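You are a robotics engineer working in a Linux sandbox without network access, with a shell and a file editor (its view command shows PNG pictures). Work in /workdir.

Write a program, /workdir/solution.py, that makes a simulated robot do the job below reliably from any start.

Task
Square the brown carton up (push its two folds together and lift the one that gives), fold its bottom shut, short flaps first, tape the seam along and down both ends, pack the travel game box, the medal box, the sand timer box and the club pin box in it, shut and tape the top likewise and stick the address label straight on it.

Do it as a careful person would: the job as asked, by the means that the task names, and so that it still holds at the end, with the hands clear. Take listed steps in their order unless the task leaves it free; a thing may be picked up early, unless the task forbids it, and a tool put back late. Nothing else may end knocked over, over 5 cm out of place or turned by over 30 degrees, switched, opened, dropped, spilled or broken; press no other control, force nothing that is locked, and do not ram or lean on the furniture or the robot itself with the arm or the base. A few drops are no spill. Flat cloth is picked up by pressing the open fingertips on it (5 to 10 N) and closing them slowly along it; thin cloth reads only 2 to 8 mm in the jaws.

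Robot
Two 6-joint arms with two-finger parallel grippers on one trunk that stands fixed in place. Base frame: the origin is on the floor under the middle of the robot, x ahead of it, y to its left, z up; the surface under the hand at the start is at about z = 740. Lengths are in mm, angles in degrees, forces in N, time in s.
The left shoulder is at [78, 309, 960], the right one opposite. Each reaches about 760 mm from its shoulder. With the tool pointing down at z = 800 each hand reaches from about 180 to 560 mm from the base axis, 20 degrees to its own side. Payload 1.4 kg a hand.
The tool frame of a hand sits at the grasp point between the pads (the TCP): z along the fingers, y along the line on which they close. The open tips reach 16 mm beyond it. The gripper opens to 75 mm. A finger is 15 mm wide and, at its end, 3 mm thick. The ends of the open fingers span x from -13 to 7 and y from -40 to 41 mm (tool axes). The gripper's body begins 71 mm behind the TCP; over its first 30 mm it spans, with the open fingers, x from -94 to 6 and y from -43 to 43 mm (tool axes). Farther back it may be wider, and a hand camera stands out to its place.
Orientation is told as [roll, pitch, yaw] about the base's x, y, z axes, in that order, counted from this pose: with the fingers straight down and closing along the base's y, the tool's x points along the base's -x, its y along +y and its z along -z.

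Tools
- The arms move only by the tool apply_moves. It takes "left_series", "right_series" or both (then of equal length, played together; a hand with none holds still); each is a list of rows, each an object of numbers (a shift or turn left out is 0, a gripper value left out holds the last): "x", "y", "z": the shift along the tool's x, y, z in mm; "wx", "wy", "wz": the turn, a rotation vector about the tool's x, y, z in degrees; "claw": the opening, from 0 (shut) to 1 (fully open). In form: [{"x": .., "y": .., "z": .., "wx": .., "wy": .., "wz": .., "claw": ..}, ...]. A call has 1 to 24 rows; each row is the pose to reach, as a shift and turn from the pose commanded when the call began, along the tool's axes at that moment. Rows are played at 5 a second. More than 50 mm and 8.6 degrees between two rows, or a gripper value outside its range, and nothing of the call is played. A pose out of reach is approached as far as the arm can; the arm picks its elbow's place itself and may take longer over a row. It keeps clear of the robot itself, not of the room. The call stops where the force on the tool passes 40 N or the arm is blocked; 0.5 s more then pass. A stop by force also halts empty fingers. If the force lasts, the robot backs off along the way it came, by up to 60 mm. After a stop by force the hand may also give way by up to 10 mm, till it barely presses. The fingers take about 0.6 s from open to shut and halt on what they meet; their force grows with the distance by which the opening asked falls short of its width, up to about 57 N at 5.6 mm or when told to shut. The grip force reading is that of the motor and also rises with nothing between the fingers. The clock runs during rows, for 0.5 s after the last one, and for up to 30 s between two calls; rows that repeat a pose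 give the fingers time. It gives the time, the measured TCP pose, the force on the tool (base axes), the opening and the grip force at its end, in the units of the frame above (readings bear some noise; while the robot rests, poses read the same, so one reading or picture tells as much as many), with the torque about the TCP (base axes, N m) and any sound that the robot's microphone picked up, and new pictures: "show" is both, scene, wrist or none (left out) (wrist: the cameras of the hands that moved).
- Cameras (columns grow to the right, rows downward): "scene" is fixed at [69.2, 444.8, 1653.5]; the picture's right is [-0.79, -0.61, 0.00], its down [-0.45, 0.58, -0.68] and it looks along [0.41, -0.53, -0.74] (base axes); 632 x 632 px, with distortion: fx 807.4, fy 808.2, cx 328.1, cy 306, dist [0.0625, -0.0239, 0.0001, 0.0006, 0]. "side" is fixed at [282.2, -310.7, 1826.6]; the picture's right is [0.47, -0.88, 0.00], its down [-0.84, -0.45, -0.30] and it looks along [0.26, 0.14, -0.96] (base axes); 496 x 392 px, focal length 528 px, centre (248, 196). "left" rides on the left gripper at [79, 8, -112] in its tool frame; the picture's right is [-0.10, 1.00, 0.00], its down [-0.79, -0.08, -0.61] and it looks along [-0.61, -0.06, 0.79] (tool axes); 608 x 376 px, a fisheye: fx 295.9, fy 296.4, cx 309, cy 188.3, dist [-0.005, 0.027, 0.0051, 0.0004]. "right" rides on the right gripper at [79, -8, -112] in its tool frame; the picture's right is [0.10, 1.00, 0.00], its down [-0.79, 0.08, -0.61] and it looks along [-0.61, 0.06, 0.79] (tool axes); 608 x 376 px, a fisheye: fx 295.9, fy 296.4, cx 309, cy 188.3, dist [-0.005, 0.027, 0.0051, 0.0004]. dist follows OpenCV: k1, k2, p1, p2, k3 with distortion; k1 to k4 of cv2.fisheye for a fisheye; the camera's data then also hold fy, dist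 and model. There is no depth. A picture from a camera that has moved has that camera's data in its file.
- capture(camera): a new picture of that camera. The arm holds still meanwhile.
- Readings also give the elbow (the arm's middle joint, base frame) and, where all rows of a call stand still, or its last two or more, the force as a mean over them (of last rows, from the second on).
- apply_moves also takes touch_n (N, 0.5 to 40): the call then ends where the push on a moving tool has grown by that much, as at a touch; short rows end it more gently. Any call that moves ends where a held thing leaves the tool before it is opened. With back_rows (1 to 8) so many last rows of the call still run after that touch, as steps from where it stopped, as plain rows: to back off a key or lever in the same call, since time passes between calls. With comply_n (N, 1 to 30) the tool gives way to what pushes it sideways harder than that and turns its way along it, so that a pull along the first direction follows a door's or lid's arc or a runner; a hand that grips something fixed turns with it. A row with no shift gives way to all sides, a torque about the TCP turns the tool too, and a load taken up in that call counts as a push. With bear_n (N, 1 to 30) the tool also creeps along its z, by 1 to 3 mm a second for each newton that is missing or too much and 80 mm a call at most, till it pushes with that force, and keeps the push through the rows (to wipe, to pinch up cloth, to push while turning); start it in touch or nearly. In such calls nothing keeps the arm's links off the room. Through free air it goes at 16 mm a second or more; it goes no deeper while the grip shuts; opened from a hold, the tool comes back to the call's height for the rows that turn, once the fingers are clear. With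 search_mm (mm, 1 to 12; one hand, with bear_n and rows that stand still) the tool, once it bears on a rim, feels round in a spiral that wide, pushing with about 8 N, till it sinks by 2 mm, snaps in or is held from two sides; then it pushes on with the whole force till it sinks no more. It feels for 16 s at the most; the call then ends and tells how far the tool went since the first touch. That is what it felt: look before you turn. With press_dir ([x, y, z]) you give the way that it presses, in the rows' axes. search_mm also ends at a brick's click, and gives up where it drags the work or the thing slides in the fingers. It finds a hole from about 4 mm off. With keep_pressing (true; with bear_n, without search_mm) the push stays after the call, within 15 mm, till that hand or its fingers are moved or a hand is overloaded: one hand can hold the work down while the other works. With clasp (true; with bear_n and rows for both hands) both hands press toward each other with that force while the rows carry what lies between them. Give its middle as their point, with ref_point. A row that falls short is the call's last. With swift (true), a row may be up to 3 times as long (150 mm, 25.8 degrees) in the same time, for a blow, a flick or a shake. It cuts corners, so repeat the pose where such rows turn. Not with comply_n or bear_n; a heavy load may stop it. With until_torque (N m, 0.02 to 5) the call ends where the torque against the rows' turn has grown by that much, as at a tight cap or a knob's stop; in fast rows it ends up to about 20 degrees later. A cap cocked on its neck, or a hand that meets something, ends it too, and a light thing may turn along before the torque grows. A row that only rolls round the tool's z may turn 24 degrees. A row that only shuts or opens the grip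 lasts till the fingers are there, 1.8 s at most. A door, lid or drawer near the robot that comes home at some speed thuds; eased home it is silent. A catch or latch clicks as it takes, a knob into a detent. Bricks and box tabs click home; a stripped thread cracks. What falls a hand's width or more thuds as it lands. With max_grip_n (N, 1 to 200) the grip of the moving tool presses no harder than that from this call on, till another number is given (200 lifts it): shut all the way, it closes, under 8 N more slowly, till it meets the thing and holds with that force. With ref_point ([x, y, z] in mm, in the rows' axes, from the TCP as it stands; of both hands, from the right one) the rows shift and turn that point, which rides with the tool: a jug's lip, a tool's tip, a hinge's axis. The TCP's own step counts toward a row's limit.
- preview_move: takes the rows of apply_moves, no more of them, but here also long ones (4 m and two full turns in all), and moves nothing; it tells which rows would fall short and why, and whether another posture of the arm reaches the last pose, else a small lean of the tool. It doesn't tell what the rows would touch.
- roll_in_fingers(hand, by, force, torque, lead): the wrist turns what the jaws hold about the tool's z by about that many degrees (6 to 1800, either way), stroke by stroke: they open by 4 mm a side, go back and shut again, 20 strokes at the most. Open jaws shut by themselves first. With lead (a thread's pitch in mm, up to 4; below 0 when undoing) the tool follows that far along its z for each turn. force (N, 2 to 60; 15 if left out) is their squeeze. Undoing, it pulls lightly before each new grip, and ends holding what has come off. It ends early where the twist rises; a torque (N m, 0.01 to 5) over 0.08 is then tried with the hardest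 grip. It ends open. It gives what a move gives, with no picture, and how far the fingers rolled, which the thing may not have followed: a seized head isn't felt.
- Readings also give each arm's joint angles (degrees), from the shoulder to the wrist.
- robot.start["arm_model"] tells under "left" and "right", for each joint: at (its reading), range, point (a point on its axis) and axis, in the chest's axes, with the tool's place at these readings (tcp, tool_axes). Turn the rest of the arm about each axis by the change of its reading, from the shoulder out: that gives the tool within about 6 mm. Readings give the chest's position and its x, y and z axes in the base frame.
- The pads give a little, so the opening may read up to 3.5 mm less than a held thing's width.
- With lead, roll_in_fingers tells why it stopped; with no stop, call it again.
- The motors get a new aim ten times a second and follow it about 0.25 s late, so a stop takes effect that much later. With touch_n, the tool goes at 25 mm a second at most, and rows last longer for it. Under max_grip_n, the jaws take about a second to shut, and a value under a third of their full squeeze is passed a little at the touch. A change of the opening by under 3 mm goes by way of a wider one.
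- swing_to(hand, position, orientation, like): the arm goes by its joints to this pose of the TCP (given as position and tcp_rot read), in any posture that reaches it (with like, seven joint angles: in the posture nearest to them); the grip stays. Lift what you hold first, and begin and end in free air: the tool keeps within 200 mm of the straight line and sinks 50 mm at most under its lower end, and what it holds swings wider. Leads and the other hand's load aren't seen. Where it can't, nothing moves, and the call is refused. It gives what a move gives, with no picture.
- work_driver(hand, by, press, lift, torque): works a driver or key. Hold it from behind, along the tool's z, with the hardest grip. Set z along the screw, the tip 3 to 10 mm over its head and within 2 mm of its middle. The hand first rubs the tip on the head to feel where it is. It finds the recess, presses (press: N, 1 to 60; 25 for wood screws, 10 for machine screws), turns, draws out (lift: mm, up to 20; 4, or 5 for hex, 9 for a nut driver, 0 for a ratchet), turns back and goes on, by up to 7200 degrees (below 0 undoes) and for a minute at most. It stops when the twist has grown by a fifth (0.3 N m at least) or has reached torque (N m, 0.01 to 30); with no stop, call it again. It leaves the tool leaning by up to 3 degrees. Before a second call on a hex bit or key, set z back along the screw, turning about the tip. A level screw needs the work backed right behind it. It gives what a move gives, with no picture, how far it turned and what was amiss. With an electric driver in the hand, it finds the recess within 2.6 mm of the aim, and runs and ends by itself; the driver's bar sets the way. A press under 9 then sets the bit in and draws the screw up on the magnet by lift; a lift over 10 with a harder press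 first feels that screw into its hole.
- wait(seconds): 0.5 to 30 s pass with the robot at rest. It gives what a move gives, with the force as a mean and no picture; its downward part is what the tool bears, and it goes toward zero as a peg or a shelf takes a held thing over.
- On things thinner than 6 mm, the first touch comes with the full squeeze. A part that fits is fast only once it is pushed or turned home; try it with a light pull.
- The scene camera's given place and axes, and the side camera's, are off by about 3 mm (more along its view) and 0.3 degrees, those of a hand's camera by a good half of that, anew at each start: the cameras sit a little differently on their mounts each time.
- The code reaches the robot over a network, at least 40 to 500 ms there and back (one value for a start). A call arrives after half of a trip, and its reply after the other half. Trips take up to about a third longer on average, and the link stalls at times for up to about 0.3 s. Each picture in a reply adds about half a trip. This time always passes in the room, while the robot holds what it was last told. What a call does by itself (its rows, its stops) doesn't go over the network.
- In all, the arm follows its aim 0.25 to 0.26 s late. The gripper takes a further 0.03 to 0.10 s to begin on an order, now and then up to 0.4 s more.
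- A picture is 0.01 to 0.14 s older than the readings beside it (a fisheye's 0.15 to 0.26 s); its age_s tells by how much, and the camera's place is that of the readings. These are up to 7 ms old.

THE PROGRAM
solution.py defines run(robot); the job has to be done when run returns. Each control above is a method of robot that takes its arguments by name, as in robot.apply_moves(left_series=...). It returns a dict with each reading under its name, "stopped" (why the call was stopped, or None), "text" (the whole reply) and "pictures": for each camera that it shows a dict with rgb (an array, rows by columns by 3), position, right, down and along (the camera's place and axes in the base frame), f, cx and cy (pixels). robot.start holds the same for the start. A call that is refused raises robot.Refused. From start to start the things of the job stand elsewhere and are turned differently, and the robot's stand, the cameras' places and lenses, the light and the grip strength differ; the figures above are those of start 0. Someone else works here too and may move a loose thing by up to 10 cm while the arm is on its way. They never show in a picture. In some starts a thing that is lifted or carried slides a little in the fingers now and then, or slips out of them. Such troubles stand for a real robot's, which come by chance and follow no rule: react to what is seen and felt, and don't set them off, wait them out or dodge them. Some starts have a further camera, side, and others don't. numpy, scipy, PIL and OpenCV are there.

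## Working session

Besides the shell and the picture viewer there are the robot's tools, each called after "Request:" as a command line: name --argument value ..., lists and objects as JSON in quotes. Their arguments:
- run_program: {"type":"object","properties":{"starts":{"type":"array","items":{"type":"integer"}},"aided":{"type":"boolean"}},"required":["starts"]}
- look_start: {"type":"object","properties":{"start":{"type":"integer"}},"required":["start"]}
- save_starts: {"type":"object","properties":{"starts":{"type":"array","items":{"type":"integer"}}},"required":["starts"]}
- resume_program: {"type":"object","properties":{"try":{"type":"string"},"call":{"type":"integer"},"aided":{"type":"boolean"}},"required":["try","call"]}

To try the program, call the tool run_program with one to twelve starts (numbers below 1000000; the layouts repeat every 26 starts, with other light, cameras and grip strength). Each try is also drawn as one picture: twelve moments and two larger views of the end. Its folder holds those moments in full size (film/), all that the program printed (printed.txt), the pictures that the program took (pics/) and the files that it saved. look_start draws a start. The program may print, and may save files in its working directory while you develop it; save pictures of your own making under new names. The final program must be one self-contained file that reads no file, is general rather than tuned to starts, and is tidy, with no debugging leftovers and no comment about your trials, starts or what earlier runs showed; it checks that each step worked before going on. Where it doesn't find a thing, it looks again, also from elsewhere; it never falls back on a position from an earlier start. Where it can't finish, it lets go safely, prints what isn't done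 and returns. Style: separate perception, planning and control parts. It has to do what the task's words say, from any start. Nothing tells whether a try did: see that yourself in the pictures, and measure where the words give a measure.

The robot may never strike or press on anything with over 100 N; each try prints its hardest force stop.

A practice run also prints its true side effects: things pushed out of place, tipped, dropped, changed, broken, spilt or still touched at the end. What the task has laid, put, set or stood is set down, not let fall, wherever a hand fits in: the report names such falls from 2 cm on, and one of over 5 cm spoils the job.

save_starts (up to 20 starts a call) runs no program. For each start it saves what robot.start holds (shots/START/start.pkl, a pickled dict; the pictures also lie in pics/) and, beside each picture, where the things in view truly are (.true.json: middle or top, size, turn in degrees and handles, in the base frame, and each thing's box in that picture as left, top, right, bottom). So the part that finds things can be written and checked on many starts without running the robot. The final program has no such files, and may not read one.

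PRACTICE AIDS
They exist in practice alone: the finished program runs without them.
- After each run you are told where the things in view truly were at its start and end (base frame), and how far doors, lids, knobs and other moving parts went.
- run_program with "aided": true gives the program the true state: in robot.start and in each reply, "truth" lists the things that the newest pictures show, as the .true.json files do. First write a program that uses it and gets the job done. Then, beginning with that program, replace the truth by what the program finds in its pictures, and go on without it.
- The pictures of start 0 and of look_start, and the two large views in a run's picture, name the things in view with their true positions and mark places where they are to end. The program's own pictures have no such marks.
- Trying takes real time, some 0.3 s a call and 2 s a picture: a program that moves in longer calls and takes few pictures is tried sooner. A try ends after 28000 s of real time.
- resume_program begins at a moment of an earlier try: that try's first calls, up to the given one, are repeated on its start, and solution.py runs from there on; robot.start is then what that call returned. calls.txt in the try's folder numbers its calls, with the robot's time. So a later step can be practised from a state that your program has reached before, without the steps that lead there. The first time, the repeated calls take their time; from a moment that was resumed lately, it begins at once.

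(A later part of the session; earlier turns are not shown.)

View /workdir/view/a.jpg

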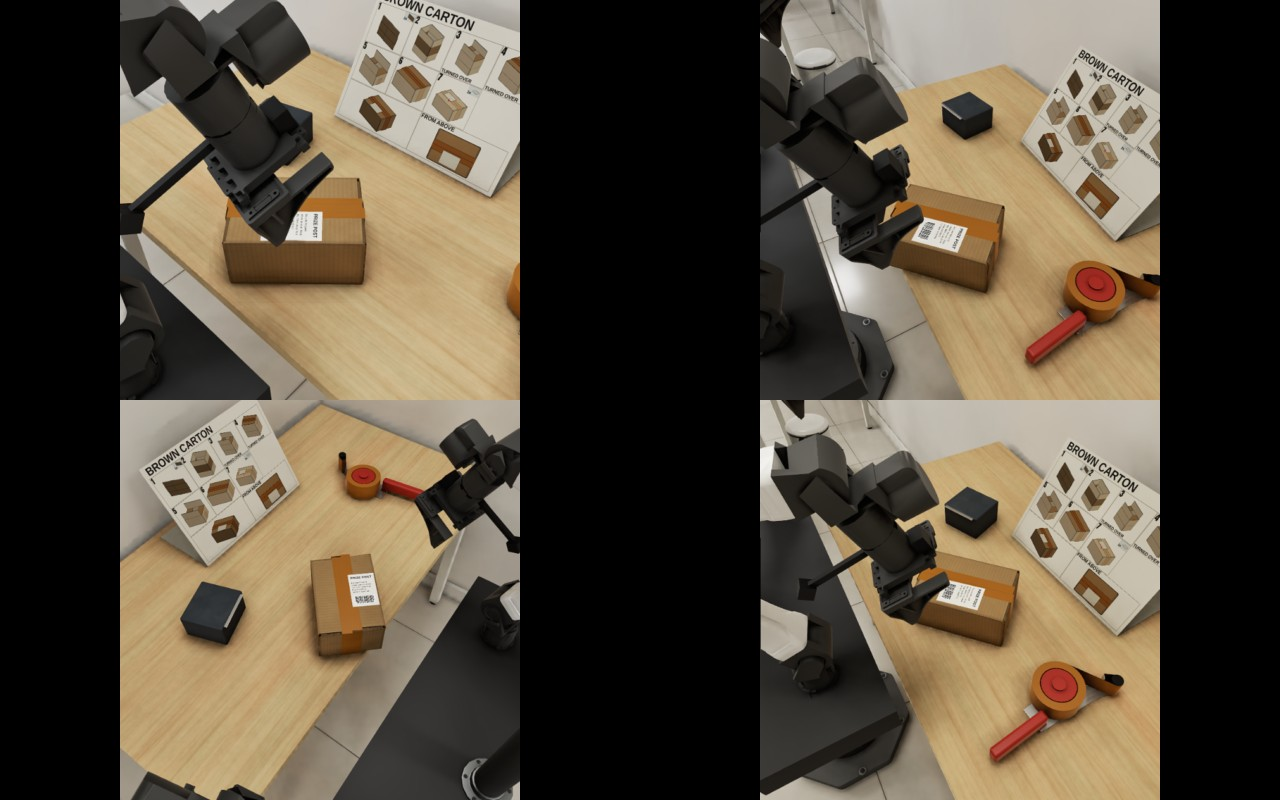

